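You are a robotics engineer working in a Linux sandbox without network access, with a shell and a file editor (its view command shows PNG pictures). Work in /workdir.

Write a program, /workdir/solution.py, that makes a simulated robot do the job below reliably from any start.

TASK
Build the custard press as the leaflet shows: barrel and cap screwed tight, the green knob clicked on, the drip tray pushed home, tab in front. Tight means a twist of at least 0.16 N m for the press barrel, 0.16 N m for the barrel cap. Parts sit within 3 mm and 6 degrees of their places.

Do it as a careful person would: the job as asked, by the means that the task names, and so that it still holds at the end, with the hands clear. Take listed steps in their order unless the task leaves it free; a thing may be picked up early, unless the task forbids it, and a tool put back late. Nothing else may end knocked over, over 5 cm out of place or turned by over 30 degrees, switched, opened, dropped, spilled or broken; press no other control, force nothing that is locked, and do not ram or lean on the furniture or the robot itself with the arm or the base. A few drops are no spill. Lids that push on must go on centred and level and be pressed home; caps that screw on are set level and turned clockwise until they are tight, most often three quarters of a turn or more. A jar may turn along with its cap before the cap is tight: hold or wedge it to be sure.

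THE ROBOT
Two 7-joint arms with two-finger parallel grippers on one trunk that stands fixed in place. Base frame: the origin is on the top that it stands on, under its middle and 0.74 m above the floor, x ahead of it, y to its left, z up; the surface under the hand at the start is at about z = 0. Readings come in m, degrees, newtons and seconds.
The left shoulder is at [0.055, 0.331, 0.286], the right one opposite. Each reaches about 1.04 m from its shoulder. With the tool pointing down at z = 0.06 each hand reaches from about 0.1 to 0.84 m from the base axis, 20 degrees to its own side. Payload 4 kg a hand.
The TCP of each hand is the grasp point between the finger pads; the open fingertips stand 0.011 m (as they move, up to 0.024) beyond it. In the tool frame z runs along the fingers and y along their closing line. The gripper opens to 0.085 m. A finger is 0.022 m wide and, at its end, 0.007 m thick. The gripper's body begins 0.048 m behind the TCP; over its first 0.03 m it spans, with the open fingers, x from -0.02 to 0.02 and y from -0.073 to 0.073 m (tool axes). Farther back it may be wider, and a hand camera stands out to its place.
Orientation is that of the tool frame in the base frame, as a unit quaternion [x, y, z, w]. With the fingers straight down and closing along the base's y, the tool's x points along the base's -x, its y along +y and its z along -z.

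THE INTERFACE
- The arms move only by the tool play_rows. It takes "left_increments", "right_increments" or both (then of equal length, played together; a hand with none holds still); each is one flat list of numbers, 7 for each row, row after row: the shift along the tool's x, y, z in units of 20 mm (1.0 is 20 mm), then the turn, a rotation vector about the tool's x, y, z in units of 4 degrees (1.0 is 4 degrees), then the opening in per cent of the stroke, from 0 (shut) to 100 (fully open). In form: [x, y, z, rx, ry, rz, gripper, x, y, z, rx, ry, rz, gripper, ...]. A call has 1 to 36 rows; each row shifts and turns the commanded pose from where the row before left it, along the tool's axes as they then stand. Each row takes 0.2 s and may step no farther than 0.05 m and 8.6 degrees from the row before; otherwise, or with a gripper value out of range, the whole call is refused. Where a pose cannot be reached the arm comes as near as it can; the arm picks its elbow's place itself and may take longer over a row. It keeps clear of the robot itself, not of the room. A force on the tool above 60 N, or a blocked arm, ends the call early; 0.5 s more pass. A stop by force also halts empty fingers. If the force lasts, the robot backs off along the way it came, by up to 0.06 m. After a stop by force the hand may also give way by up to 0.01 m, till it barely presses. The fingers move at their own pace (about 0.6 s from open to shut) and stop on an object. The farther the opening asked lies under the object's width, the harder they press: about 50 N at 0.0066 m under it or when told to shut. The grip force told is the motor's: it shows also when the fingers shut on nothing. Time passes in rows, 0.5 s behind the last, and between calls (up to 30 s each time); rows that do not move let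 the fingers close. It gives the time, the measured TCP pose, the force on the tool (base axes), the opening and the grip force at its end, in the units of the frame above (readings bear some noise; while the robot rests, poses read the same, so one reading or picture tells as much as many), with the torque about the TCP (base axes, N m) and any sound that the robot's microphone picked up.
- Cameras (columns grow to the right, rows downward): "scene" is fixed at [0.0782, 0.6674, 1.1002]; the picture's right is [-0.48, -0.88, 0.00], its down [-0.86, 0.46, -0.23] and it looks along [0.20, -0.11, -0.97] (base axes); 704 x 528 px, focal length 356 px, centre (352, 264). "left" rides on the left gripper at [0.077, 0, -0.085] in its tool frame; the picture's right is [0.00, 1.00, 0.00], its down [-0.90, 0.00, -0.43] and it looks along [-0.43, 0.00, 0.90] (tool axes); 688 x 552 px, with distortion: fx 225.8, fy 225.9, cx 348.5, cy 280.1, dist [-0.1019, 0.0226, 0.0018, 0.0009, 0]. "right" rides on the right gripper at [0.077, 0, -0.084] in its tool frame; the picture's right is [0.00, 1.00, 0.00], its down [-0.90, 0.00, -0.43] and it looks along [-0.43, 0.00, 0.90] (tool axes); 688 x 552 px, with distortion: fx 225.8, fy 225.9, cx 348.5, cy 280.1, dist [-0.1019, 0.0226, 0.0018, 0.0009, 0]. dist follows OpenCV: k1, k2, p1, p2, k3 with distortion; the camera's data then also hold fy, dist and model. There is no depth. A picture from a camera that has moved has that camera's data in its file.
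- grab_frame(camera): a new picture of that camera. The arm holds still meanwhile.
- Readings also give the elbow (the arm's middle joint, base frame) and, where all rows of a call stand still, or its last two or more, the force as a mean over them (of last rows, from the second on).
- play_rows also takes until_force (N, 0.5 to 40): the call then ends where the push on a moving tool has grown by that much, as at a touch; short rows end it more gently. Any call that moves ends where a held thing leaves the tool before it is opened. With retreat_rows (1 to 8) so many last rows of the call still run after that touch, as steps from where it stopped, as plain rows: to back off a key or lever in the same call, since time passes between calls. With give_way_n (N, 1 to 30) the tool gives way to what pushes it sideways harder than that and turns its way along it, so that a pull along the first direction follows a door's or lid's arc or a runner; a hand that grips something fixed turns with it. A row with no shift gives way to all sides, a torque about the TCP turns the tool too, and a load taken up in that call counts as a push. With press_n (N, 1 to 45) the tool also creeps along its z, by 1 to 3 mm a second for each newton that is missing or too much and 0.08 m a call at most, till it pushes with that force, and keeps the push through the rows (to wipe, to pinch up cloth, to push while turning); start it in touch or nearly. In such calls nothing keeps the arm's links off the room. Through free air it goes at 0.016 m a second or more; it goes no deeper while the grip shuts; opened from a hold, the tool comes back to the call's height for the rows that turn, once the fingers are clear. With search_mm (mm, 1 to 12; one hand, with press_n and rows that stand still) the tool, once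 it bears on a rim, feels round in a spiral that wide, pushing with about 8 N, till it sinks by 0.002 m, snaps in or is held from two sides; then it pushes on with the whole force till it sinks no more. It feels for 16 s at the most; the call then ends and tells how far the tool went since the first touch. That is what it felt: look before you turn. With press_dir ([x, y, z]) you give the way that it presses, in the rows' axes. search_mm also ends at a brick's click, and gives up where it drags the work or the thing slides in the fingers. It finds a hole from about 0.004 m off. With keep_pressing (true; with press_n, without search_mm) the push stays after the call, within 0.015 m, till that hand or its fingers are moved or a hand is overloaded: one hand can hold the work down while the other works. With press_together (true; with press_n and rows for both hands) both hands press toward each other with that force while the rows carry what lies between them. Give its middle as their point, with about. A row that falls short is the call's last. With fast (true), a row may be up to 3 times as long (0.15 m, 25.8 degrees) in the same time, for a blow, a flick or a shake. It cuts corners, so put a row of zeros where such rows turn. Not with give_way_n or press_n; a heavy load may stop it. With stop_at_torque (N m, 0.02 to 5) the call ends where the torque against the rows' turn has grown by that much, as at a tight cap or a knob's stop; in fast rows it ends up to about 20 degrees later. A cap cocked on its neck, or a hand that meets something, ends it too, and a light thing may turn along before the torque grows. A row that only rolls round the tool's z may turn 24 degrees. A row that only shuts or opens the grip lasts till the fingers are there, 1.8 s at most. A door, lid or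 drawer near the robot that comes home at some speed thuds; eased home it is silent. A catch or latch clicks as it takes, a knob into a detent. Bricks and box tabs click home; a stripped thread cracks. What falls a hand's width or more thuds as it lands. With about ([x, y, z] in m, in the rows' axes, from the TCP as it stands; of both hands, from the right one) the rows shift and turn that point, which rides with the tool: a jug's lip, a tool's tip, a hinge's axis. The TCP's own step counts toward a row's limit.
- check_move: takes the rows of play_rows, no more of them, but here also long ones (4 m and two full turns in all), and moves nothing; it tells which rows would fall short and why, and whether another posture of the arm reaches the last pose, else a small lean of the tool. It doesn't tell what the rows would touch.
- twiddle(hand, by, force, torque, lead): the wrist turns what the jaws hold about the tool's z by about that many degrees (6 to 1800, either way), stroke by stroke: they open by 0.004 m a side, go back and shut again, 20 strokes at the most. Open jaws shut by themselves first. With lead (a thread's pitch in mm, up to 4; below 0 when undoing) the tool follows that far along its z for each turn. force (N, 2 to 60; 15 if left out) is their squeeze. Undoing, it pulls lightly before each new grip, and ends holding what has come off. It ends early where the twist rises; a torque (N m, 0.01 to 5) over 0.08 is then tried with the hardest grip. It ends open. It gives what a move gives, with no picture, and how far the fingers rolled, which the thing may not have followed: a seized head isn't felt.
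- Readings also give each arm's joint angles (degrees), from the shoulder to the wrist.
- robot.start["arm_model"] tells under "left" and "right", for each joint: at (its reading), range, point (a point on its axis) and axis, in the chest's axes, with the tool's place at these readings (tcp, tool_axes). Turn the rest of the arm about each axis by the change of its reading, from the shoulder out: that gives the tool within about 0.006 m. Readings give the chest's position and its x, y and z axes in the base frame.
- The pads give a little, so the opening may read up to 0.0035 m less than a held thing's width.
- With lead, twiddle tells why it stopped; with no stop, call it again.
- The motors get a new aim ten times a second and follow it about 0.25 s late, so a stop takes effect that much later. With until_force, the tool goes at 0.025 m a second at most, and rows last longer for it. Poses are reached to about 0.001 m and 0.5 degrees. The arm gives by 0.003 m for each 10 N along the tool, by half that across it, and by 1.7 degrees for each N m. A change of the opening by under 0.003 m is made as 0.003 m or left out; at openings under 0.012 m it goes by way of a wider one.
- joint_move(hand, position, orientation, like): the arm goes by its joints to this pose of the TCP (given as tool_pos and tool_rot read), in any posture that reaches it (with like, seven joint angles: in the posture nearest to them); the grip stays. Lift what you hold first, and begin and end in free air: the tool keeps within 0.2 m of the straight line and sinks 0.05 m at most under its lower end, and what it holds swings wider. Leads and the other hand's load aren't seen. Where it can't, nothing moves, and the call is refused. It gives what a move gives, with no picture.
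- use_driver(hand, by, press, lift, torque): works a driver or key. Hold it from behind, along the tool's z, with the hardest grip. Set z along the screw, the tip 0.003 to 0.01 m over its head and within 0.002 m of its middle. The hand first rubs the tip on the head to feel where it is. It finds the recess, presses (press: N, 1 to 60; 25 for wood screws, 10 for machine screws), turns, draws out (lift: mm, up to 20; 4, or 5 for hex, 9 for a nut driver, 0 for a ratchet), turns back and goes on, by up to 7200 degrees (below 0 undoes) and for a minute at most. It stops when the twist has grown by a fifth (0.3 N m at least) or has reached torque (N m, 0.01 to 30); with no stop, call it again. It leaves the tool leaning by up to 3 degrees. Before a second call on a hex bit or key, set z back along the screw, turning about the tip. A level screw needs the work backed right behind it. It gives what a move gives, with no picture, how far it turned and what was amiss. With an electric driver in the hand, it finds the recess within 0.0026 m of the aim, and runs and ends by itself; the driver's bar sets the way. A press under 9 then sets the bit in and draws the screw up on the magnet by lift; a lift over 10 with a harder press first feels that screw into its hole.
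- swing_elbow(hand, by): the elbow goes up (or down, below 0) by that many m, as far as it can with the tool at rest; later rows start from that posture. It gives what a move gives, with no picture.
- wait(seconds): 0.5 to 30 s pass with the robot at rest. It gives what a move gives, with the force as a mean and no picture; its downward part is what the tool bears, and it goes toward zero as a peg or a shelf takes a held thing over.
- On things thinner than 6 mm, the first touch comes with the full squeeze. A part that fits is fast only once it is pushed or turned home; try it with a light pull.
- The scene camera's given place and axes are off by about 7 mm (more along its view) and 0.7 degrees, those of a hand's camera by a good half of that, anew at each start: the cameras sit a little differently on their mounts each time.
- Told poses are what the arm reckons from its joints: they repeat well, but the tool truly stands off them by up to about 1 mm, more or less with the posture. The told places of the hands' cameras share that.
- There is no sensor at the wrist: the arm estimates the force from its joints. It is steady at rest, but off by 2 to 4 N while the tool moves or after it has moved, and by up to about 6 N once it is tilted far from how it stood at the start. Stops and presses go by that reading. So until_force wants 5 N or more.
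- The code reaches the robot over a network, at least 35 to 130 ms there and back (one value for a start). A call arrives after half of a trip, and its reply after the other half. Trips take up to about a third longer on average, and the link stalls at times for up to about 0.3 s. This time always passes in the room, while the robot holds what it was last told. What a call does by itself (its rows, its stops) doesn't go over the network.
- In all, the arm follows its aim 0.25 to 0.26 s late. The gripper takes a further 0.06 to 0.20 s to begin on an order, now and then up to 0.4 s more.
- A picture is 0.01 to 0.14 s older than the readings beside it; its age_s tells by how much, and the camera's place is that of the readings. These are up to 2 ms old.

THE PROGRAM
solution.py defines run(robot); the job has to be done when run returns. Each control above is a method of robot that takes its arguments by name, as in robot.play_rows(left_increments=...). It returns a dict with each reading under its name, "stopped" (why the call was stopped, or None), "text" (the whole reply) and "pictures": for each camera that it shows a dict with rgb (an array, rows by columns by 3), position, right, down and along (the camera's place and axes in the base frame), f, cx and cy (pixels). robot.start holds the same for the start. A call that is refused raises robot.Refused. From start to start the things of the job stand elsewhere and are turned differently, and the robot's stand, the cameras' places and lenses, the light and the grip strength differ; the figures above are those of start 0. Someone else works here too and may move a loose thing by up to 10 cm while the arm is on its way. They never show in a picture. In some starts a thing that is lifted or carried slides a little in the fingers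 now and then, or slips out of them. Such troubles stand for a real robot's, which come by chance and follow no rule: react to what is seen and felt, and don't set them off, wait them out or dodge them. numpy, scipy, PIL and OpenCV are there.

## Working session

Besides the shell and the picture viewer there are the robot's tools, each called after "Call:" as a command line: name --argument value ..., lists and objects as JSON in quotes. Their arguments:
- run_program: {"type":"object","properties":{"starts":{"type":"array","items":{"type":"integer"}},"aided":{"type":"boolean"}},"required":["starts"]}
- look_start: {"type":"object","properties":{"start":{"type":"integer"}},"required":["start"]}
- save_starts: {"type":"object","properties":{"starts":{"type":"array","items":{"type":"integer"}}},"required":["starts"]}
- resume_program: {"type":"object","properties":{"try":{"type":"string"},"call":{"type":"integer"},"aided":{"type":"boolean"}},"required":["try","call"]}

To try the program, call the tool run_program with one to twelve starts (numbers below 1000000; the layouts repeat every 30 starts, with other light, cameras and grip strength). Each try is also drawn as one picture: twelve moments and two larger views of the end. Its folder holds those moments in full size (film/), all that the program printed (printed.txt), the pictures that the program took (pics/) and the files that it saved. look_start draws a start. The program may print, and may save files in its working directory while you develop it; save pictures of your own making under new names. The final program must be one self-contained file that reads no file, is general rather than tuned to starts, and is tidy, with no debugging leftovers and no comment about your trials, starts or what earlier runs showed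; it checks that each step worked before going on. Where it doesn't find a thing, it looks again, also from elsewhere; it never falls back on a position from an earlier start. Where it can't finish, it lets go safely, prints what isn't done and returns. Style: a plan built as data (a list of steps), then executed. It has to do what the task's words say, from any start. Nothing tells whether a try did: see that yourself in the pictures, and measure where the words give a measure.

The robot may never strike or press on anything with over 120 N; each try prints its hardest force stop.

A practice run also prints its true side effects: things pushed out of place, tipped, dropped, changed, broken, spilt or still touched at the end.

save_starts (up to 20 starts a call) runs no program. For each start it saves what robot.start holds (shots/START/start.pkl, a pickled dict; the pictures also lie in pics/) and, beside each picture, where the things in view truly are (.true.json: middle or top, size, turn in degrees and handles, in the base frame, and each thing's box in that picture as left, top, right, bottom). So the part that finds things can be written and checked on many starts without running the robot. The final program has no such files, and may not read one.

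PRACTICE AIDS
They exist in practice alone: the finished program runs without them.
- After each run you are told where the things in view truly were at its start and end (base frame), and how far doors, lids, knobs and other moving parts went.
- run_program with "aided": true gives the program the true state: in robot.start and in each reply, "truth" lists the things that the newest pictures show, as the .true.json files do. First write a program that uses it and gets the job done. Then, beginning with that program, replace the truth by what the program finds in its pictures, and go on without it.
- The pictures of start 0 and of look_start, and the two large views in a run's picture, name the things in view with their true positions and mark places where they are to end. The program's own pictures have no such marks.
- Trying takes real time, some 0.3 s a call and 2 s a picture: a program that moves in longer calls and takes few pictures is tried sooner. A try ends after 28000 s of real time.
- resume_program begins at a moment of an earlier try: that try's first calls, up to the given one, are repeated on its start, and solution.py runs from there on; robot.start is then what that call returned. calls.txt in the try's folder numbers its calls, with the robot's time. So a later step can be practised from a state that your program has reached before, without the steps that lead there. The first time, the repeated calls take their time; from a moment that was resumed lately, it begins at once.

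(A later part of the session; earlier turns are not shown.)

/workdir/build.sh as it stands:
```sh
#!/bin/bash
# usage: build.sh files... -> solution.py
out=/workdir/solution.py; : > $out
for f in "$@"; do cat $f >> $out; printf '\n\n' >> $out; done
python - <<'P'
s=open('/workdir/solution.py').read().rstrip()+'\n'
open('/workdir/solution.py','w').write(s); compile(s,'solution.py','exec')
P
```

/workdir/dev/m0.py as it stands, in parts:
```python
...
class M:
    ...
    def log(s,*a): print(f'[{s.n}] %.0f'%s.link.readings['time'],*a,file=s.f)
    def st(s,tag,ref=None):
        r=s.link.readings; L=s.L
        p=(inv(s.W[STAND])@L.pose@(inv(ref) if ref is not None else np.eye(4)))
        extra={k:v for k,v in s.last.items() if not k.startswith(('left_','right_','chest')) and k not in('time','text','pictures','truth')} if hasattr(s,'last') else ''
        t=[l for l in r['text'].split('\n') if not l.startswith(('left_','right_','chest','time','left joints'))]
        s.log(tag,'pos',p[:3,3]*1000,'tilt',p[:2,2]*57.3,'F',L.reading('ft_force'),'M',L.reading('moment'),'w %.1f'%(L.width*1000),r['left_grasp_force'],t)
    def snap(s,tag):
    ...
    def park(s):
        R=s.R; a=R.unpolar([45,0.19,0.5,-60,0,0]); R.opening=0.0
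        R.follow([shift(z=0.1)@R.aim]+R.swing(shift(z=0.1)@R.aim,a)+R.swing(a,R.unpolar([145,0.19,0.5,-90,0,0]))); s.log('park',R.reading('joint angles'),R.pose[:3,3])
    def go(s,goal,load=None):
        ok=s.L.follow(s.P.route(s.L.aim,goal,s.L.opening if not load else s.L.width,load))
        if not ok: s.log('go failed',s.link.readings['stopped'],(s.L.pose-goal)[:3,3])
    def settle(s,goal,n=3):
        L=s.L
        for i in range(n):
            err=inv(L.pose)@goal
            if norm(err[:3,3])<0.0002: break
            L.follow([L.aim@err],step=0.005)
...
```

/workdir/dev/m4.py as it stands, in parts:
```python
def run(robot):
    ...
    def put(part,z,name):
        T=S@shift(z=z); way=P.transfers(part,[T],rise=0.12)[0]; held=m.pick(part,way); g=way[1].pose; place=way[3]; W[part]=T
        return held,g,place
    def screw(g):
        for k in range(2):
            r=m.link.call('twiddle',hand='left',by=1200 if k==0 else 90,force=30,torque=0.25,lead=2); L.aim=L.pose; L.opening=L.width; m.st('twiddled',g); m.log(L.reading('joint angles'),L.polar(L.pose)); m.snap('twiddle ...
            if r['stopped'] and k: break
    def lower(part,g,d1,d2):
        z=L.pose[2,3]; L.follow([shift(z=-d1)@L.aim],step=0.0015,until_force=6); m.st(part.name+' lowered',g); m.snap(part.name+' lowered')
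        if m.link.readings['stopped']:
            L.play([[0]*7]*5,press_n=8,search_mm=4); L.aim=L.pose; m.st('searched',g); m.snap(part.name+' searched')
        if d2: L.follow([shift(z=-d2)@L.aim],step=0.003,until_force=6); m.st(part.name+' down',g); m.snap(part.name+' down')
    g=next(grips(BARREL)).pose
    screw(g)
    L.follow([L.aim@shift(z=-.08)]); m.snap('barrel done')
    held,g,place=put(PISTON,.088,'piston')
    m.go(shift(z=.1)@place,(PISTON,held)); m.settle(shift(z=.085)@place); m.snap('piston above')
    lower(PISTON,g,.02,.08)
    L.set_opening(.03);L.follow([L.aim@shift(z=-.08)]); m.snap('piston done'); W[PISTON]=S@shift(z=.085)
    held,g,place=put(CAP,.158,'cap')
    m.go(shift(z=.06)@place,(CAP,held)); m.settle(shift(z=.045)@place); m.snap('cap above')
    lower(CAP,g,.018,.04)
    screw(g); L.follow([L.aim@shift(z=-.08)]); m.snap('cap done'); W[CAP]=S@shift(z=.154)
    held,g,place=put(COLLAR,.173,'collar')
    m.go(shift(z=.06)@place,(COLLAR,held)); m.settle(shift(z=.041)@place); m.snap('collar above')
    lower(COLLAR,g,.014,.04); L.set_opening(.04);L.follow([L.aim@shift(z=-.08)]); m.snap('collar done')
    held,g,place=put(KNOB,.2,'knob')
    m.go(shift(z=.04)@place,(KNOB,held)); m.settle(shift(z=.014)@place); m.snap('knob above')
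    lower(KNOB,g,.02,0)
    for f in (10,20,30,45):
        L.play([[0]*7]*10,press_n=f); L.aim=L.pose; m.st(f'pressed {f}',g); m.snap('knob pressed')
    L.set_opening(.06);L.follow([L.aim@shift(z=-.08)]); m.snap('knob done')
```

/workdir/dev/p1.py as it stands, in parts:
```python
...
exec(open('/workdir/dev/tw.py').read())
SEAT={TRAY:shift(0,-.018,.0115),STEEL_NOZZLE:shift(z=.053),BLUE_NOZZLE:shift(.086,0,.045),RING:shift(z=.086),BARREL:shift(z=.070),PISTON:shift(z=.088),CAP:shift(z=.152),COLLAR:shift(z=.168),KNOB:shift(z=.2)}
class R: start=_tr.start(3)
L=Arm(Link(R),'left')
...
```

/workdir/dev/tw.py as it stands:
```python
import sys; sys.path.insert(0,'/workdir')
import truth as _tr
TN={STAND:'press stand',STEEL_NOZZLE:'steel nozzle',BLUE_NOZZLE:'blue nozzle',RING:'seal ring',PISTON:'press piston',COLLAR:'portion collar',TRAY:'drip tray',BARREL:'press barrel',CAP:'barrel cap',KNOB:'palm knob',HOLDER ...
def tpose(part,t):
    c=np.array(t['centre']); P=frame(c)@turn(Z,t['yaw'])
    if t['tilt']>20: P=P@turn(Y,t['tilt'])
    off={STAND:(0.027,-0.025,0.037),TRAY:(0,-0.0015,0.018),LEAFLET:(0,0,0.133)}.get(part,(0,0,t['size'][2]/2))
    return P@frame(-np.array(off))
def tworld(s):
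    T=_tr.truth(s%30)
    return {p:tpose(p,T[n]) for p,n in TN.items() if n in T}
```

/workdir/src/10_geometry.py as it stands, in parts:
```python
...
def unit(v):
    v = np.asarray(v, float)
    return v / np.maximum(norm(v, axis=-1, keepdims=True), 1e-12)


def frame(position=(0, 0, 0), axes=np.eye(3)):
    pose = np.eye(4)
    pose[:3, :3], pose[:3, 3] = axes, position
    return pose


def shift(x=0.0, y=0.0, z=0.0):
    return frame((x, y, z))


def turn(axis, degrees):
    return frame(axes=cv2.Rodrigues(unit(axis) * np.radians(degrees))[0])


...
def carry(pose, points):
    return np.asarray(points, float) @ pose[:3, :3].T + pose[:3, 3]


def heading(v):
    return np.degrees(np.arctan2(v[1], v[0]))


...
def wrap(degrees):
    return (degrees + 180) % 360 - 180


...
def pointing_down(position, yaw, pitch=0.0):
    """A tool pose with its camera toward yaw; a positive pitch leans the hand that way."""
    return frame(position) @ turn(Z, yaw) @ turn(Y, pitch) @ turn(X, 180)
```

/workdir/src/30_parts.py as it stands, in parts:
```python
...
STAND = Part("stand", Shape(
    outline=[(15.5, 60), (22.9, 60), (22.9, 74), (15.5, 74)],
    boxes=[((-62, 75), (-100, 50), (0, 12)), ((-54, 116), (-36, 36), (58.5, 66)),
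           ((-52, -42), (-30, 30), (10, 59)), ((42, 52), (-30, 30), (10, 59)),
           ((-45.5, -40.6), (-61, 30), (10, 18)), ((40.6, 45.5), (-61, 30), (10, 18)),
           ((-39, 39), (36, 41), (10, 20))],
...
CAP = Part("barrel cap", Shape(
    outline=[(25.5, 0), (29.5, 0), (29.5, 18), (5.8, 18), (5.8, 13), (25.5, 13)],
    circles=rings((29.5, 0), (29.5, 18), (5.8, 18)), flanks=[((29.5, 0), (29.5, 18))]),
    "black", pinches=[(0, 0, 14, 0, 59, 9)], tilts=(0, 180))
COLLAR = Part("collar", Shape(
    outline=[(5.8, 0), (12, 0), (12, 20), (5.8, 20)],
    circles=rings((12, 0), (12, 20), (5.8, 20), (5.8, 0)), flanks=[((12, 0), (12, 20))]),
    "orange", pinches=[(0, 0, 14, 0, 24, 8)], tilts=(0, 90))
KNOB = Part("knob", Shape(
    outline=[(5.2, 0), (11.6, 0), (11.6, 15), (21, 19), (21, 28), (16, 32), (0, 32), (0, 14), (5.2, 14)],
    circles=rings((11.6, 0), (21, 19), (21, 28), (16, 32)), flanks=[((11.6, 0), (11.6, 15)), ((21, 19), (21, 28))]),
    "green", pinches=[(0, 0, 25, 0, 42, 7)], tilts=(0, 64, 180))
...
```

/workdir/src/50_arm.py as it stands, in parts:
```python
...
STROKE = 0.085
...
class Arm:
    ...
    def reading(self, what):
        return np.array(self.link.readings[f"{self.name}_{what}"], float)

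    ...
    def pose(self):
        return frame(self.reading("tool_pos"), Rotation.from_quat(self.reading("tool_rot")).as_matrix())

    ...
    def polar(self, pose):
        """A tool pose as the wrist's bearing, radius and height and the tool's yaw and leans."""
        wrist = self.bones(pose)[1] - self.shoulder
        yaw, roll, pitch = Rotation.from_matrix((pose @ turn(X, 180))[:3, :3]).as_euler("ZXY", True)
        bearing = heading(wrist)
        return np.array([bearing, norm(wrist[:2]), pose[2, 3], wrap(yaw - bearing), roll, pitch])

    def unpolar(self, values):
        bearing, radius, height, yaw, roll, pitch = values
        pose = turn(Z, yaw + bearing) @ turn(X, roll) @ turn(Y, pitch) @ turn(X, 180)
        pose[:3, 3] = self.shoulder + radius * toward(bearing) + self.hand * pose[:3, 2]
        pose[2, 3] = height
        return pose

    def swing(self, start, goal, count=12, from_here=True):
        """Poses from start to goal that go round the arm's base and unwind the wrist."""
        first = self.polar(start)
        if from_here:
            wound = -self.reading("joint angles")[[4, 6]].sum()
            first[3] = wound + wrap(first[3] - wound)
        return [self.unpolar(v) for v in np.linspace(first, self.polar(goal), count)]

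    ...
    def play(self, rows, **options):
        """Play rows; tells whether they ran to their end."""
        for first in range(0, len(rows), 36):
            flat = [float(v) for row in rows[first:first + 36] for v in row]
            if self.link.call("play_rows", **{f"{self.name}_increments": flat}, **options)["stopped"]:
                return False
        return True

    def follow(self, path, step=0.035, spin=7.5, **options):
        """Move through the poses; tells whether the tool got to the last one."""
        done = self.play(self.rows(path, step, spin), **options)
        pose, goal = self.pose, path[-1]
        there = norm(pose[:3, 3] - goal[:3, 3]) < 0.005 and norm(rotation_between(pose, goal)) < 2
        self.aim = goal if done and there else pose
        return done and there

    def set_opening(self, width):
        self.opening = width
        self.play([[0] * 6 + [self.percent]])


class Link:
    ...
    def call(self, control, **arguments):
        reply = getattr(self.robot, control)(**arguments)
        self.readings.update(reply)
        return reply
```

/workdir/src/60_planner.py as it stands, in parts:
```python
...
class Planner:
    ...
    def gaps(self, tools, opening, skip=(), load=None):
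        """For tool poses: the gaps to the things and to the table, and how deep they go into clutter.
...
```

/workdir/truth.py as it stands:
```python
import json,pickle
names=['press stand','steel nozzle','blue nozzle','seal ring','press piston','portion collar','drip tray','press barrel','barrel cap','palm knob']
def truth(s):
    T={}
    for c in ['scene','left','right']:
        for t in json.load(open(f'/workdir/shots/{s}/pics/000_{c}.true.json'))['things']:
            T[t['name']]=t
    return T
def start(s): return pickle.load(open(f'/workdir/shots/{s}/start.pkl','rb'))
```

```bash
cd /workdir
python - <<'E'
s=open('/workdir/dev/m4.py').read()
a=s.index("    def screw"); b=s.index("    def lower")
s=s[:a]+'''    def screw(g,ladder):
        for k in range(4):
            r=m.link.call('twiddle',hand='left',by=1200,force=30,torque=0.25,lead=2); L.aim=L.pose; L.opening=L.width; m.st('twiddled',g); m.snap('twiddled')
            if r['stopped']: break
        for t in ladder:
            r=m.link.call('twiddle',hand='left',by=20,force=30,torque=t,lead=2); L.aim=L.pose; L.opening=L.width; m.st(f'twiddled {t}',g); m.snap('twiddled')
'''+s[b:]
s=s.replace("screw(g)\n","screw(g,(0.3,0.35))\n").replace("screw(g);","screw(g,(0.3,0.35,0.45,0.6,0.9));")
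s=s.replace("m.settle(shift(z=","m.settle(shift(x=0.0016,y=0.0012,z=").replace("put(CAP,.158","put(CAP,.158").replace("put(COLLAR,.173","put(COLLAR,.171").replace("shift(z=.085)\n","shift(z=.088)\n").replace("z=.045)@place","z=.06)@place").replace("lower(CAP,g,.018,.04)","lower(CAP,g,.02,.05)").replace("z=.041)@place","z=.046)@place").replace("m.go(shift(z=.06)@place","m.go(shift(z=.07)@place").replace("z=.014)@place","z=.017)@place").replace("lower(KNOB,g,.02,0)","lower(KNOB,g,.012,0.02)").replace("(10,20,30,45)","(20,30)")
open('/workdir/dev/m4.py','w').write(s)
E
./build.sh src/{10,20,30,50,60}*.py dev/tw.py dev/m0.py dev/m4.py
```

```text
(no output)
```

Call:
resume_program --try "013_start13" --call 93 --aided true

```text
start 13: the program ran to its end; ended at 413 s after 95 calls; force stops 0; side effects: none; picture: runs/015_start13/film.png
truly, at the start (base frame, m): press stand middle [0.368, 0.185, 0.037], turned -129.0 degrees; steel nozzle middle [0.365, 0.491, 0.018], turned 32.0 degrees; blue nozzle middle [0.249, 0.332, 0.018], turned -56.0 degrees; seal ring middle [0.472, 0.433, 0.046], turned 48.0 degrees; press piston middle [0.196, 0.242, 0.062], turned 156.0 degrees; portion collar middle [0.145, -0.058, 0.01], turned 76.0 degrees; drip tray middle [0.271, 0.026, 0.018], turned -138.0 degrees; press barrel middle [0.157, 0.067, 0.048], turned 60.0 degrees; barrel cap middle [0.543, 0.229, 0.009], turned 113.0 degrees; palm knob middle [0.612, 0.371, 0.016], turned 29.0 degrees; custard press leaflet middle [0.564, -0.006, 0.133], turned -141.0 degrees; nozzle holder middle [0.472, 0.433, 0.023], turned -132.0 degrees; fried spring roll middle [0.591, 0.668, 0.012], turned -51.0 degrees; small cracker sandwich middle [0.672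, 0.587, 0.011], turned -130.0 degrees; custard pot middle [0.739, 0.52, 0.015], turned -135.0 degrees; pink snack box right inner wall middle [0.709, 0.705, 0.001], turned to 0.0 degrees (shut 90.0, open 0.0)
truly, at the end (base frame, m): press stand middle [0.365, 0.186, 0.037], turned -130.0 degrees; steel nozzle middle [0.402, 0.192, 0.067], turned -9.0 degrees; blue nozzle middle [0.347, 0.125, 0.059], turned 174.0 degrees; seal ring middle [0.402, 0.191, 0.085], turned -108.0 degrees; press piston middle [0.402, 0.171, 0.171], turned 119.0 degrees; portion collar middle [0.402, 0.201, 0.146], turned 128.0 degrees; drip tray middle [0.396, 0.195, 0.03], turned -130.0 degrees; press barrel middle [0.401, 0.191, 0.114], turned 151.0 degrees; barrel cap middle [0.582, 0.459, 0.009], turned -127.0 degrees; palm knob middle [0.408, 0.195, 0.172], turned -109.0 degrees; custard press leaflet middle [0.564, -0.006, 0.133], turned -141.0 degrees; nozzle holder middle [0.471, 0.434, 0.023], turned -131.0 degrees
truly, parts that move: pink snack box right inner wall turns from 90 (shut) to 0 (open) degrees: 0 at the start, 0 to 0 on the way, 0 at the end
```

```bash
cd /workdir && cut -c1-500 runs/015_start13/log.txt | sed 's/(left hand): //; s/; the commanded pose.*//; s/the force on the tool changed by as much as was asked/FORCE/' | grep -v "nozzle\|tray\|picked"
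```

```text
[1] 247 twiddled pos [-0.    0.47 70.06] tilt [-0.07 -0.41] F [-0.1 -0.5  1. ] M [-0.06 -0.13  0.16] w 69.5 0.1 ['fingers rolled: 342.0', 'strokes: 4', 'stopped: the twist at the wrist rose to the torque asked for']
[2] 247    true press stand [ 0. -0.  0.] yaw 0 tilt 0
[2] 247    true seal ring [-0.17  0.61 82.  ] yaw 19 tilt 0
[2] 247    true press barrel [-0.95 -0.02 66.5 ] yaw -114 tilt 0
[3] 260 twiddled 0.3 pos [-0.13  0.57 70.26] tilt [-0.01 -0.32] F [-0.7  0.  -0.1] M [-0.06 -0.27 -0.01] w 69.5 0.1 ['fingers rolled: 2.0', 'strokes: 2', 'stopped: the twist at the wrist rose to the torque asked for']
[4] 260    true press barrel [-0.95 -0.02 66.5 ] yaw -117 tilt 0
[5] 272 twiddled 0.35 pos [-0.04  0.63 70.06] tilt [-0.02 -0.32] F [-1.2  0.1  1.1] M [-0.37 -0.32 -0.03] w 68.8 0.1 ['fingers rolled: 1.0', 'strokes: 2', 'stopped: the twist at the wrist rose to the torque asked for']
[6] 272    true press stand [ 0.42 -0.66  0.  ] yaw -3 tilt 0
[6] 272    true seal ring [ 0.01  0.49 82.  ] yaw 20 tilt 0
[6] 272    true press barrel [ 0.01  0.49 66.5 ] yaw -117 tilt 0
[19] 292    true press piston [ -3.55  -0.03 173.  ] yaw -157 tilt 0
[20] 294 piston lowered pos [ -1.95   0.93 161.34] tilt [ 0.18 -0.34] F [-0.9  1.5  0.9] M [-0.44 -0.02 -0.05] w 9.5 42.5 ["stopped in row 11 FORCE
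[21] 294    true press piston [ -4.22   0.71 161.  ] yaw -157 tilt 0
[22] 296 piston down pos [ -1.65   1.2  161.33] tilt [ 0.14 -0.45] F [-0.5  1.8  1.1] M [-0.61 -0.07 -0.07] w 9.5 42.8 ["stopped in row 3 FORCE
[23] 296    true press piston [ -3.48   1.38 161.  ] yaw -157 tilt 0
[26] 298    true press piston [ 17.48  -3.97 150.  ] yaw -158 tilt 20
[37] 316    true press piston [ 55.31   9.78 154.31] yaw -157 tilt 30
[37] 316    true barrel cap [ -2.07   1.31 219.  ] yaw -177 tilt 0
[38] 319 barrel cap lowered pos [ -1.97   0.89 198.23] tilt [-0.06 -0.22] F [ 0.1 -0.8  0.7] M [-0.27  0.05  0.03] w 58.1 42.9 []
[39] 319    true press piston [ 52.61  17.22 125.77] yaw -151 tilt 29
[39] 319    true barrel cap [ -1.33   1.98 199.  ] yaw -177 tilt 0
[40] 321 barrel cap down pos [ -4.09   1.59 187.84] tilt [ 0.21 -0.53] F [2.4 2.9 0.3] M [-0.26 -0.1  -0.1 ] w 58.1 42.7 ["stopped in row 6 FORCE
[41] 321    true barrel cap [ -4.15   2.12 188.  ] yaw -177 tilt 1
[42] 341 twiddled pos [ -2.17   1.51 185.73] tilt [-0.09  0.07] F [-1.8 -0.2  0.7] M [-0.19 -0.32  0.13] w 0.0 33.0 ['heard: thud', 'fingers rolled: 86.0', 'strokes: 2', 'stopped: the grip shut on nothing']
[43] 341    true press piston [ 53.7   14.14 125.77] yaw -153 tilt 29
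[43] 341    true press barrel [ 0.01  0.49 66.5 ] yaw -118 tilt 0
[44] 343 twiddled 0.3 pos [ -2.17   1.51 185.73] tilt [-0.09  0.07] F [-1.8 -0.1  0.7] M [-0.2  -0.33  0.13] w 0.0 33.1 ['fingers rolled: 0.0', 'strokes: 0', 'stopped: the jaws are shut, and hold nothing']
[46] 346 twiddled 0.35 pos [ -2.17   1.51 185.73] tilt [-0.09  0.07] F [-1.7  0.   0.8] M [-0.21 -0.31  0.14] w 0.0 33.3 ['fingers rolled: 0.0', 'strokes: 0', 'stopped: the jaws are shut, and hold nothing']
[48] 348 twiddled 0.45 pos [ -2.17   1.51 185.73] tilt [-0.09  0.07] F [-2.  -0.2  0.7] M [-0.16 -0.36  0.13] w 0.0 33.0 ['fingers rolled: 0.0', 'strokes: 0', 'stopped: the jaws are shut, and hold nothing']
[50] 350 twiddled 0.6 pos [ -2.17   1.51 185.73] tilt [-0.09  0.07] F [-1.9 -0.1  0.8] M [-0.18 -0.33  0.14] w 0.0 33.6 ['fingers rolled: 0.0', 'strokes: 0', 'stopped: the jaws are shut, and hold nothing']
[52] 352 twiddled 0.9 pos [ -2.17   1.51 185.73] tilt [-0.09  0.07] F [-2.  -0.1  0.7] M [-0.19 -0.35  0.12] w 0.0 33.5 ['fingers rolled: 0.0', 'strokes: 0', 'stopped: the jaws are shut, and hold nothing']
[66] 370    true press stand [ 1.55 -2.49  0.  ] yaw -1 tilt 0
[66] 370    true seal ring [-0.61  0.13 82.  ] yaw 22 tilt 0
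[66] 370    true press piston [ 23.09  44.28 121.27] yaw -110 tilt 26
[66] 370    true portion collar [ -4.59   3.32 217.  ] yaw -99 tilt 0
[66] 370    true press barrel [ 0.03 -0.64 66.5 ] yaw -79 tilt 0
[67] 373 collar lowered pos [ -1.86   0.29 202.73] tilt [0.06 0.22] F [-0.5  0.   0.1] M [-0.25 -0.06  0.03] w 23.9 43.1 []
[68] 373    true portion collar [ -3.95   2.55 203.  ] yaw -99 tilt 0
[69] 377 collar down pos [ -1.38   0.17 162.03] tilt [0.06 0.22] F [-0.9 -1.4  1. ] M [-0.09 -0.13  0.16] w 23.9 42.8 []
[70] 377    true press piston [ 21.99  42.72 120.81] yaw -110 tilt 25
[70] 377    true portion collar [ -3.95   2.55 163.  ] yaw -99 tilt 0
[73] 380    true press piston [ 21.99  42.72 119.81] yaw -110 tilt 25
[73] 380    true portion collar [ -8.15  -4.89 144.  ] yaw -109 tilt 14
[84] 400    true palm knob [ -4.72   1.91 217.  ] yaw 21 tilt 0
[85] 402 knob lowered pos [ -1.61   0.31 205.49] tilt [-0.22  0.06] F [-0.1  1.   0.8] M [-0.34 -0.24  0.02] w 42.2 42.7 []
[86] 402    true palm knob [ -4.72   1.91 205.  ] yaw 21 tilt 1
[87] 404 knob down pos [ -2.03   0.35 184.59] tilt [-0.22  0.06] F [-0.6 -0.2  0.7] M [-0.08 -0.1   0.13] w 42.2 42.8 []
[88] 404    true palm knob [ -5.36   2.67 184.  ] yaw 21 tilt 1
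[89] 407 pressed 20 pos [ -4.57   2.04 159.  ] tilt [ 0.54 -0.63] F [ 0.6  3.9 16.9] M [-0.2  -0.11  0.02] w 42.2 42.8 []
[90] 407    true press piston [ 22.23  38.54 116.93] yaw -111 tilt 23
[90] 407    true portion collar [ -8.92  -5.53 139.  ] yaw -103 tilt 1
[90] 407    true palm knob [ -7.41   3.56 159.  ] yaw 21 tilt 1
[91] 409 pressed 30 pos [ -4.55   1.08 155.29] tilt [ 0.49 -0.38] F [-2.9  6.9 28.7] M [-0.22  0.01 -0.08] w 42.2 43.4 []
[92] 409    true press piston [ 23.15  36.08 114.51] yaw -111 tilt 22
[92] 409    true portion collar [ -8.27  -6.3  135.  ] yaw -103 tilt 0
[92] 409    true palm knob [ -8.18   2.92 155.  ] yaw 21 tilt 0
[95] 413    true press piston [ 23.03  34.67 113.51] yaw -111 tilt 22
[95] 413    true portion collar [ -8.27  -6.3  136.  ] yaw -102 tilt 1
[95] 413    true palm knob [ -7.53   2.15 156.  ] yaw 21 tilt 1
```

```bash
cd /workdir && python - <<'E'
s=open('/workdir/dev/m4.py').read()
s=s.replace("z=L.pose[2,3]; L.follow([shift(z=-d1)@L.aim],step=0.0015,until_force=6);","ok=L.follow([shift(z=-d1)@L.aim],step=0.0015,until_force=6);").replace("if m.link.readings['stopped']:","if not ok:").replace("    screw(g,(0.3,0.35))\n","").replace("0.3,0.35,0.45,0.6,0.9","0.3,0.45,0.7")
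open('/workdir/dev/m4.py','w').write(s)
E
./build.sh src/{10,20,30,50,60}*.py dev/tw.py dev/m0.py dev/m4.py
```

```text
(no output)
```

Call:
resume_program --try "015_start13" --call 96 --aided true

```text
start 13: the program ran to its end; ended at 520 s after 91 calls; force stops 0; side effects: none; picture: runs/016_start13/film.png
truly, at the start (base frame, m): press stand middle [0.368, 0.185, 0.037], turned -129.0 degrees; steel nozzle middle [0.365, 0.491, 0.018], turned 32.0 degrees; blue nozzle middle [0.249, 0.332, 0.018], turned -56.0 degrees; seal ring middle [0.472, 0.433, 0.046], turned 48.0 degrees; press piston middle [0.196, 0.242, 0.062], turned 156.0 degrees; portion collar middle [0.145, -0.058, 0.01], turned 76.0 degrees; drip tray middle [0.271, 0.026, 0.018], turned -138.0 degrees; press barrel middle [0.157, 0.067, 0.048], turned 60.0 degrees; barrel cap middle [0.543, 0.229, 0.009], turned 113.0 degrees; palm knob middle [0.612, 0.371, 0.016], turned 29.0 degrees; custard press leaflet middle [0.564, -0.006, 0.133], turned -141.0 degrees; nozzle holder middle [0.472, 0.433, 0.023], turned -132.0 degrees; fried spring roll middle [0.591, 0.668, 0.012], turned -51.0 degrees; small cracker sandwich middle [0.672, 0.587, 0.011], turned -130.0 degrees; custard pot middle [0.739, 0.52, 0.015], turned -135.0 degrees; pink snack box right inner wall middle [0.709, 0.705, 0.001], turned to 0.0 degrees (shut 90.0, open 0.0)
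truly, at the end (base frame, m): press stand middle [0.367, 0.193, 0.037], turned -140.0 degrees; blue nozzle middle [0.339, 0.135, 0.059], turned 161.0 degrees; press piston middle [0.404, 0.191, 0.15], turned 59.0 degrees; portion collar middle [0.404, 0.19, 0.18], turned 130.0 degrees; drip tray middle [0.4, 0.196, 0.03], turned -140.0 degrees; press barrel middle [0.404, 0.191, 0.114], turned 102.0 degrees; barrel cap middle [0.404, 0.191, 0.161], turned 41.0 degrees; palm knob middle [0.404, 0.191, 0.214], turned -108.0 degrees; custard press leaflet middle [0.564, -0.006, 0.133], turned -141.0 degrees; nozzle holder middle [0.472, 0.433, 0.023], turned -132.0 degrees
truly, parts that move: pink snack box right inner wall turns from 90 (shut) to 0 (open) degrees: 0 at the start, 0 to 0 on the way, 0 at the end
```

```bash
cd /workdir && cut -c1-500 runs/016_start13/log.txt | sed 's/(left hand): //; s/; the commanded pose.*//; s/the force on the tool changed by as much as was asked/FORCE/' | grep -v "nozzle\|tray\|picked\|ring"
```

```text
[2] 261    true press stand [ 0. -0.  0.] yaw 0 tilt 0
[2] 261    true press barrel [-0.95 -0.02 66.5 ] yaw -117 tilt 0
[13] 279    true press piston [ -2.35   0.13 174.  ] yaw -160 tilt 1
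[14] 283 piston lowered pos [  0.25   0.64 153.71] tilt [-0.39  0.12] F [-2.7  0.1  1.6] M [-0.58  0.17  0.02] w 9.9 42.6 []
[15] 283    true press piston [ -1.58   0.76 154.  ] yaw -160 tilt 0
[16] 288 piston down pos [-0.17  0.99 87.63] tilt [0.09 0.06] F [-1.2  1.3  1.5] M [-0.26  0.02  0.08] w 9.9 42.7 ["stopped in row 24 FORCE
[17] 288    true press piston [-0.95 -0.02 88.  ] yaw -160 tilt 0
[20] 291    true press piston [-0.95 -0.02 88.  ] yaw -161 tilt 0
[31] 308    true barrel cap [ -1.58   0.76 217.  ] yaw 180 tilt 0
[32] 312 barrel cap lowered pos [ -1.85   0.36 198.03] tilt [0.39 0.13] F [-1.   0.9  0.4] M [-0.33 -0.05  0.06] w 58.1 43.2 []
[33] 312    true barrel cap [ -1.58   0.76 197.  ] yaw 180 tilt 0
[34] 316 barrel cap down pos [ -1.08  -0.34 157.93] tilt [0.42 0.24] F [-3.5 -0.8  1.4] M [-0.1  -0.3   0.14] w 58.1 42.5 ["stopped in row 16 FORCE
[35] 316    true barrel cap [ -0.95  -0.02 158.  ] yaw 180 tilt 0
[36] 379 twiddled pos [ -0.27  -0.57 154.93] tilt [-0.23 -0.02] F [-0.4  0.4 -0.8] M [-0.29 -0.13  0.03] w 73.0 0.1 ['fingers rolled: 860.0', 'strokes: 6']
[37] 379    true barrel cap [ -0.95  -0.02 153.  ] yaw 42 tilt 0
[38] 417 twiddled pos [  0.45   0.36 155.13] tilt [-0.36 -0.03] F [-1.8  0.4 -0.2] M [-0.27 -0.35  0.12] w 71.4 0.0 ['fingers rolled: 193.0', 'strokes: 4', 'stopped: the twist at the wrist rose to the torque asked for']
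[39] 417    true barrel cap [ -0.95  -0.02 152.  ] yaw -176 tilt 0
[40] 429 twiddled 0.3 pos [ -0.53   0.11 156.13] tilt [-0.44  0.14] F [-0.3  0.4  0.1] M [-0.13 -0.06 -0.05] w 71.8 0.0 ['fingers rolled: 1.0', 'strokes: 2', 'stopped: the twist at the wrist rose to the torque asked for']
[41] 429    true press barrel [-0.95 -0.02 66.5 ] yaw -118 tilt 0
[41] 429    true barrel cap [ -0.95  -0.02 152.  ] yaw 179 tilt 0
[42] 441 twiddled 0.45 pos [ -1.05  -0.06 156.23] tilt [-0.43  0.16] F [-0.2  0.7 -0.5] M [-0.35 -0.09 -0.1 ] w 71.1 0.0 ['fingers rolled: 1.0', 'strokes: 2', 'stopped: the twist at the wrist rose to the torque asked for']
[43] 441    true press stand [-0.35  0.17  0.  ] yaw -6 tilt 0
[43] 441    true press piston [-0.58 -0.25 88.  ] yaw -160 tilt 0
[43] 441    true press barrel [ 0.84 -0.25 66.5 ] yaw -117 tilt 0
[43] 441    true barrel cap [  0.84  -0.25 152.  ] yaw -179 tilt 0
[44] 453 twiddled 0.7 pos [ -0.57  -0.19 156.33] tilt [-0.42  0.18] F [-1.1 -0.3 -0.6] M [-0.23 -0.15 -0.14] w 71.1 0.0 ['fingers rolled: 1.0', 'strokes: 2', 'stopped: the twist at the wrist rose to the torque asked for']
[45] 453    true press stand [-0.32 -1.12  0.  ] yaw -11 tilt 0
[45] 453    true press piston [-0.82  0.96 88.  ] yaw -160 tilt 0
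[45] 453    true press barrel [-0.06  0.32 66.5 ] yaw -118 tilt 0
[45] 453    true barrel cap [ -0.06   0.32 152.  ] yaw -179 tilt 0
[58] 471    true portion collar [ -3.     1.48 217.  ] yaw -89 tilt 1
[59] 474 collar lowered pos [ -1.4    0.67 210.03] tilt [0.06 0.22] F [-1.   0.1  1.2] M [-0.2   0.21  0.06] w 23.9 42.8 ["stopped in row 8 FORCE
[60] 474    true portion collar [ -1.59   1.6  210.  ] yaw -89 tilt 1
[61] 479 searched pos [ -1.23   0.5  169.23] tilt [-0.06 -0.22] F [-0.2  0.5  2.2] M [-0.29  0.12 -0.07] w 23.9 43.2 ['the left tool went since the first touch: [-0.0007, 0.0, -0.0404]', 'stopped in row 5 it sank and bears again, or is held from two sides
[62] 479    true press piston [-0.82  0.96 88.  ] yaw -161 tilt 1
[62] 479    true portion collar [ -1.59   1.6  170.  ] yaw -90 tilt 0
[63] 480 collar down pos [ -1.3    0.44 169.23] tilt [-0.06 -0.22] F [-0.2  0.6  2.3] M [-0.32 -0.09 -0.03] w 23.9 42.7 ["stopped in row 3 FORCE
[67] 483    true press piston [ 0.58  1.08 88.  ] yaw -161 tilt 0
[67] 483    true portion collar [  0.58   1.08 170.  ] yaw -90 tilt 0
[78] 503    true palm knob [ -2.23   0.83 216.  ] yaw 32 tilt 1
[79] 505 knob lowered pos [ -1.58   1.02 212.69] tilt [0.06 0.22] F [-1.   0.1  0.6] M [-0.21 -0.16  0.11] w 42.2 42.9 ["stopped in row 7 FORCE
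[80] 505    true palm knob [ -3.     1.48 212.  ] yaw 32 tilt 1
[81] 509 searched pos [  0.61  -0.25 199.99] tilt [-0.03 -0.11] F [0.  0.7 2. ] M [-0.41 -0.1  -0.14] w 42.2 42.9 ['the left tool went since the first touch: [-0.0027, -0.0008, -0.0127]', 'stopped in row 5 it sank and bears again, or is held from two sides
[82] 509    true portion collar [ -0.06   0.32 170.  ] yaw -90 tilt 0
[82] 509    true palm knob [  0.58   1.08 199.  ] yaw 32 tilt 1
[83] 511 knob down pos [  0.49   0.69 199.99] tilt [-0.03 -0.11] F [-0.1  0.4  2.5] M [-0.33  0.01  0.02] w 42.2 42.7 ["stopped in row 3 FORCE
[84] 511    true portion collar [  0.58   1.08 170.  ] yaw -90 tilt 0
[84] 511    true palm knob [ -0.18   1.72 199.  ] yaw 32 tilt 1
[85] 513 pressed 20 pos [  0.7    1.17 198.39] tilt [-0.06 -0.22] F [-3.7  1.4 20.8] M [-0.35  0.2  -0.06] w 42.2 42.5 ['heard: snap']
[86] 513    true press piston [-0.18  1.72 88.  ] yaw -161 tilt 0
[86] 513    true palm knob [ -0.18   1.72 198.  ] yaw 32 tilt 0
[87] 516 pressed 30 pos [  0.56   1.36 198.29] tilt [ 0.16 -0.28] F [-5.4  2.7 29.8] M [-0.3   0.29 -0.05] w 42.2 42.9 []
[88] 516    true portion collar [ -0.18   1.72 170.  ] yaw -90 tilt 0
[91] 520    true press piston [-0.06  0.32 88.  ] yaw -161 tilt 0
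[91] 520    true portion collar [  0.58   1.08 170.  ] yaw -90 tilt 0
[91] 520    true palm knob [ -0.06   0.32 198.  ] yaw 32 tilt 0
```

```bash
cd /workdir
cat > dev/m5.py <<'E'
def run(robot):
    m=M(robot); L=m.L
    def roll(tag,n=5,**k):
        L.play([[0,0,0,0,0,0.25,L.percent]]*n+[[0]*6+[L.percent]]*3,**k); L.aim=L.pose; m.log(tag,L.reading('moment'),L.reading('ft_force'),'yaw %.1f'%heading(L.pose[:3,0]),[l for l in m.link.readings['text'].split('\n') if l.startswith(('heard','stopped'))])
    L.follow([L.aim@turn(Z,-60)])
    for k in range(3): roll('free')
    L.set_opening(0); m.snap('a')
    for k in range(3): roll('held',3); m.snap('b')
    for f in (10,20,35):
        for k in range(2): roll(f'press {f}',4,press_n=f); m.snap('c')
E
./build.sh src/{10,20,30,50,60}*.py dev/tw.py dev/m0.py dev/m5.py; grep twiddle runs/016_start13/calls.txt | tail -5
```

```text
132 379.0 s twiddle
134 416.8 s twiddle
136 428.9 s twiddle
138 441.0 s twiddle
140 453.1 s twiddle
```

Call:
resume_program --try "016_start13" --call 136 --aided true

```text
start 13: the program ran to its end; ended at 458 s after 24 calls; force stops 0; side effects: cp cap is still touched; picture: runs/017_start13/film.png
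truly, at the start (base frame, m): press stand middle [0.368, 0.185, 0.037], turned -129.0 degrees; steel nozzle middle [0.365, 0.491, 0.018], turned 32.0 degrees; blue nozzle middle [0.249, 0.332, 0.018], turned -56.0 degrees; seal ring middle [0.472, 0.433, 0.046], turned 48.0 degrees; press piston middle [0.196, 0.242, 0.062], turned 156.0 degrees; portion collar middle [0.145, -0.058, 0.01], turned 76.0 degrees; drip tray middle [0.271, 0.026, 0.018], turned -138.0 degrees; press barrel middle [0.157, 0.067, 0.048], turned 60.0 degrees; barrel cap middle [0.543, 0.229, 0.009], turned 113.0 degrees; palm knob middle [0.612, 0.371, 0.016], turned 29.0 degrees; custard press leaflet middle [0.564, -0.006, 0.133], turned -141.0 degrees; nozzle holder middle [0.472, 0.433, 0.023], turned -132.0 degrees; fried spring roll middle [0.591, 0.668, 0.012], turned -51.0 degrees; small cracker sandwich middle [0.672, 0.587, 0.011], turned -130.0 degrees; custard pot middle [0.739, 0.52, 0.015], turned -135.0 degrees; pink snack box right inner wall middle [0.709, 0.705, 0.001], turned to 0.0 degrees (shut 90.0, open 0.0)
truly, at the end (base frame, m): press stand middle [0.368, 0.185, 0.037], turned -129.0 degrees; blue nozzle middle [0.351, 0.124, 0.059], turned 171.0 degrees; press piston middle [0.405, 0.191, 0.15], turned 70.0 degrees; portion collar middle [0.145, -0.058, 0.01], turned 76.0 degrees; drip tray middle [0.4, 0.195, 0.03], turned -129.0 degrees; press barrel middle [0.405, 0.191, 0.114], turned 112.0 degrees; barrel cap middle [0.405, 0.191, 0.16], turned 49.0 degrees; palm knob middle [0.612, 0.371, 0.016], turned 29.0 degrees; custard press leaflet middle [0.564, -0.006, 0.133], turned -141.0 degrees; nozzle holder middle [0.472, 0.433, 0.023], turned -132.0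 degrees
truly, parts that move: pink snack box right inner wall turns from 90 (shut) to 0 (open) degrees: 0 at the start, 0 to 0 on the way, 0 at the end
```

```bash
cd /workdir && cut -c1-200 runs/017_start13/log.txt | grep -v "nozzle\|tray\|picked\|ring\|piston"
```

```text
[2] 434 free [-0.55 -0.2   0.11] [-0.9  1.5  0.9] yaw -59.6 []
[3] 436 free [-0.17 -0.17 -0.03] [-0.3  0.6 -0.3] yaw -64.4 []
[4] 438 free [-0.44 -0.1  -0.08] [-0.3  1.3  0.9] yaw -69.5 []
[6] 440    true press stand [ 0. -0.  0.] yaw 0 tilt 0
[6] 440    true press barrel [-0.95 -0.02 66.5 ] yaw -118 tilt 0
[6] 440    true barrel cap [ -0.95  -0.02 152.  ] yaw 179 tilt 0
[7] 442 held [-0.26 -0.07  1.04] [-1.2  0.   3.3] yaw -70.5 []
[8] 442    true press barrel [-0.95 -0.02 66.5 ] yaw -119 tilt 0
[8] 442    true barrel cap [ -0.95  -0.02 152.  ] yaw 178 tilt 0
[9] 443 held [-0.76 -0.18  0.84] [-1.3  2.4  0.3] yaw -74.1 []
[11] 445 held [-0.32 -0.02  0.53] [-0.5  0.1 -0.4] yaw -77.5 []
[13] 447 press 10 [-0.24 -0.33  0.29] [-3.   0.4  9.2] yaw -82.1 []
[15] 449 press 10 [-0.22  0.1   0.97] [-1.9 -1.  11.2] yaw -85.1 []
[17] 451 press 20 [-0.18  0.08  1.21] [-5.9 -2.7 20.9] yaw -88.3 []
[18] 451    true barrel cap [ -0.95  -0.02 151.  ] yaw 178 tilt 0
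[19] 453 press 20 [-0.38  0.19  0.95] [-4.4 -1.7 18.6] yaw -92.8 []
[21] 455 press 35 [-0.15  0.28  1.08] [-7.6 -0.9 33.8] yaw -96.6 []
[23] 458 press 35 [-0.16  0.32  1.17] [-9.4 -1.7 36.4] yaw -100.8 []
```

```bash
cd /workdir
cat >> src/60_planner.py <<'E'

    def viewpoints(self, point, distance, pitches=(0, -15, 15, 30), slant=(-0.25, 0.0)):
        """Tool poses from which the camera sees the point at that distance and slant, with their costs."""
        eye = np.array([0.077, 0, -0.085]) + distance * unit([*slant, 1])
        tools = np.array([pointing_down(point, yaw, pitch) @ frame(-eye)
                          for pitch in pitches for yaw in range(0, 360, 15)])
        gap, height, depth = self.gaps(tools, STROKE)
        strain = np.maximum(self.arm.strain(tools), self.arm.strain(shift(z=0.04) @ tools))
        good = (strain < 0.9) & (gap > 0.02) & (height > 0.03) & (depth <= 0)
        return tools[good], (strain ** 2 + 3 * (1 + tools[:, 2, 2]))[good]
E
cat > dev/e7.py <<'E'
def run(robot):
    m=M(robot); L,W,P=m.L,m.W,m.P; m.park()
    for az in (90,58,26,-6,-38,-70):
        g=L.unpolar([az,0.22,0.31,0,0,-12]); L.follow(L.swing(L.aim,g)); m.snap('survey')
    c=carry(W[STAND],(0.02,-0.02,0.05)); b=heading(c-L.shoulder)
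    for rel,d,sl in ((120,.22,(-.25,.2)),(45,.32,(0,-.35)),(-45,.22,(-.3,-.2)),(-120,.3,(0.1,.35)),(0,.24,(-.1,0))):
        T,cost=P.viewpoints(c,d,slant=sl)
        if not len(T): m.log('none',rel); continue
        g=T[np.argmin(cost+np.array([abs(wrap(heading(t[:3,0])-b-rel))/40 for t in T]))]; m.go(g); m.snap('calib'); m.log(L.polar(g))
E
./build.sh src/{10,20,30,50,60}*.py dev/tw.py dev/m0.py dev/e7.py
```

```text
(no output)
```

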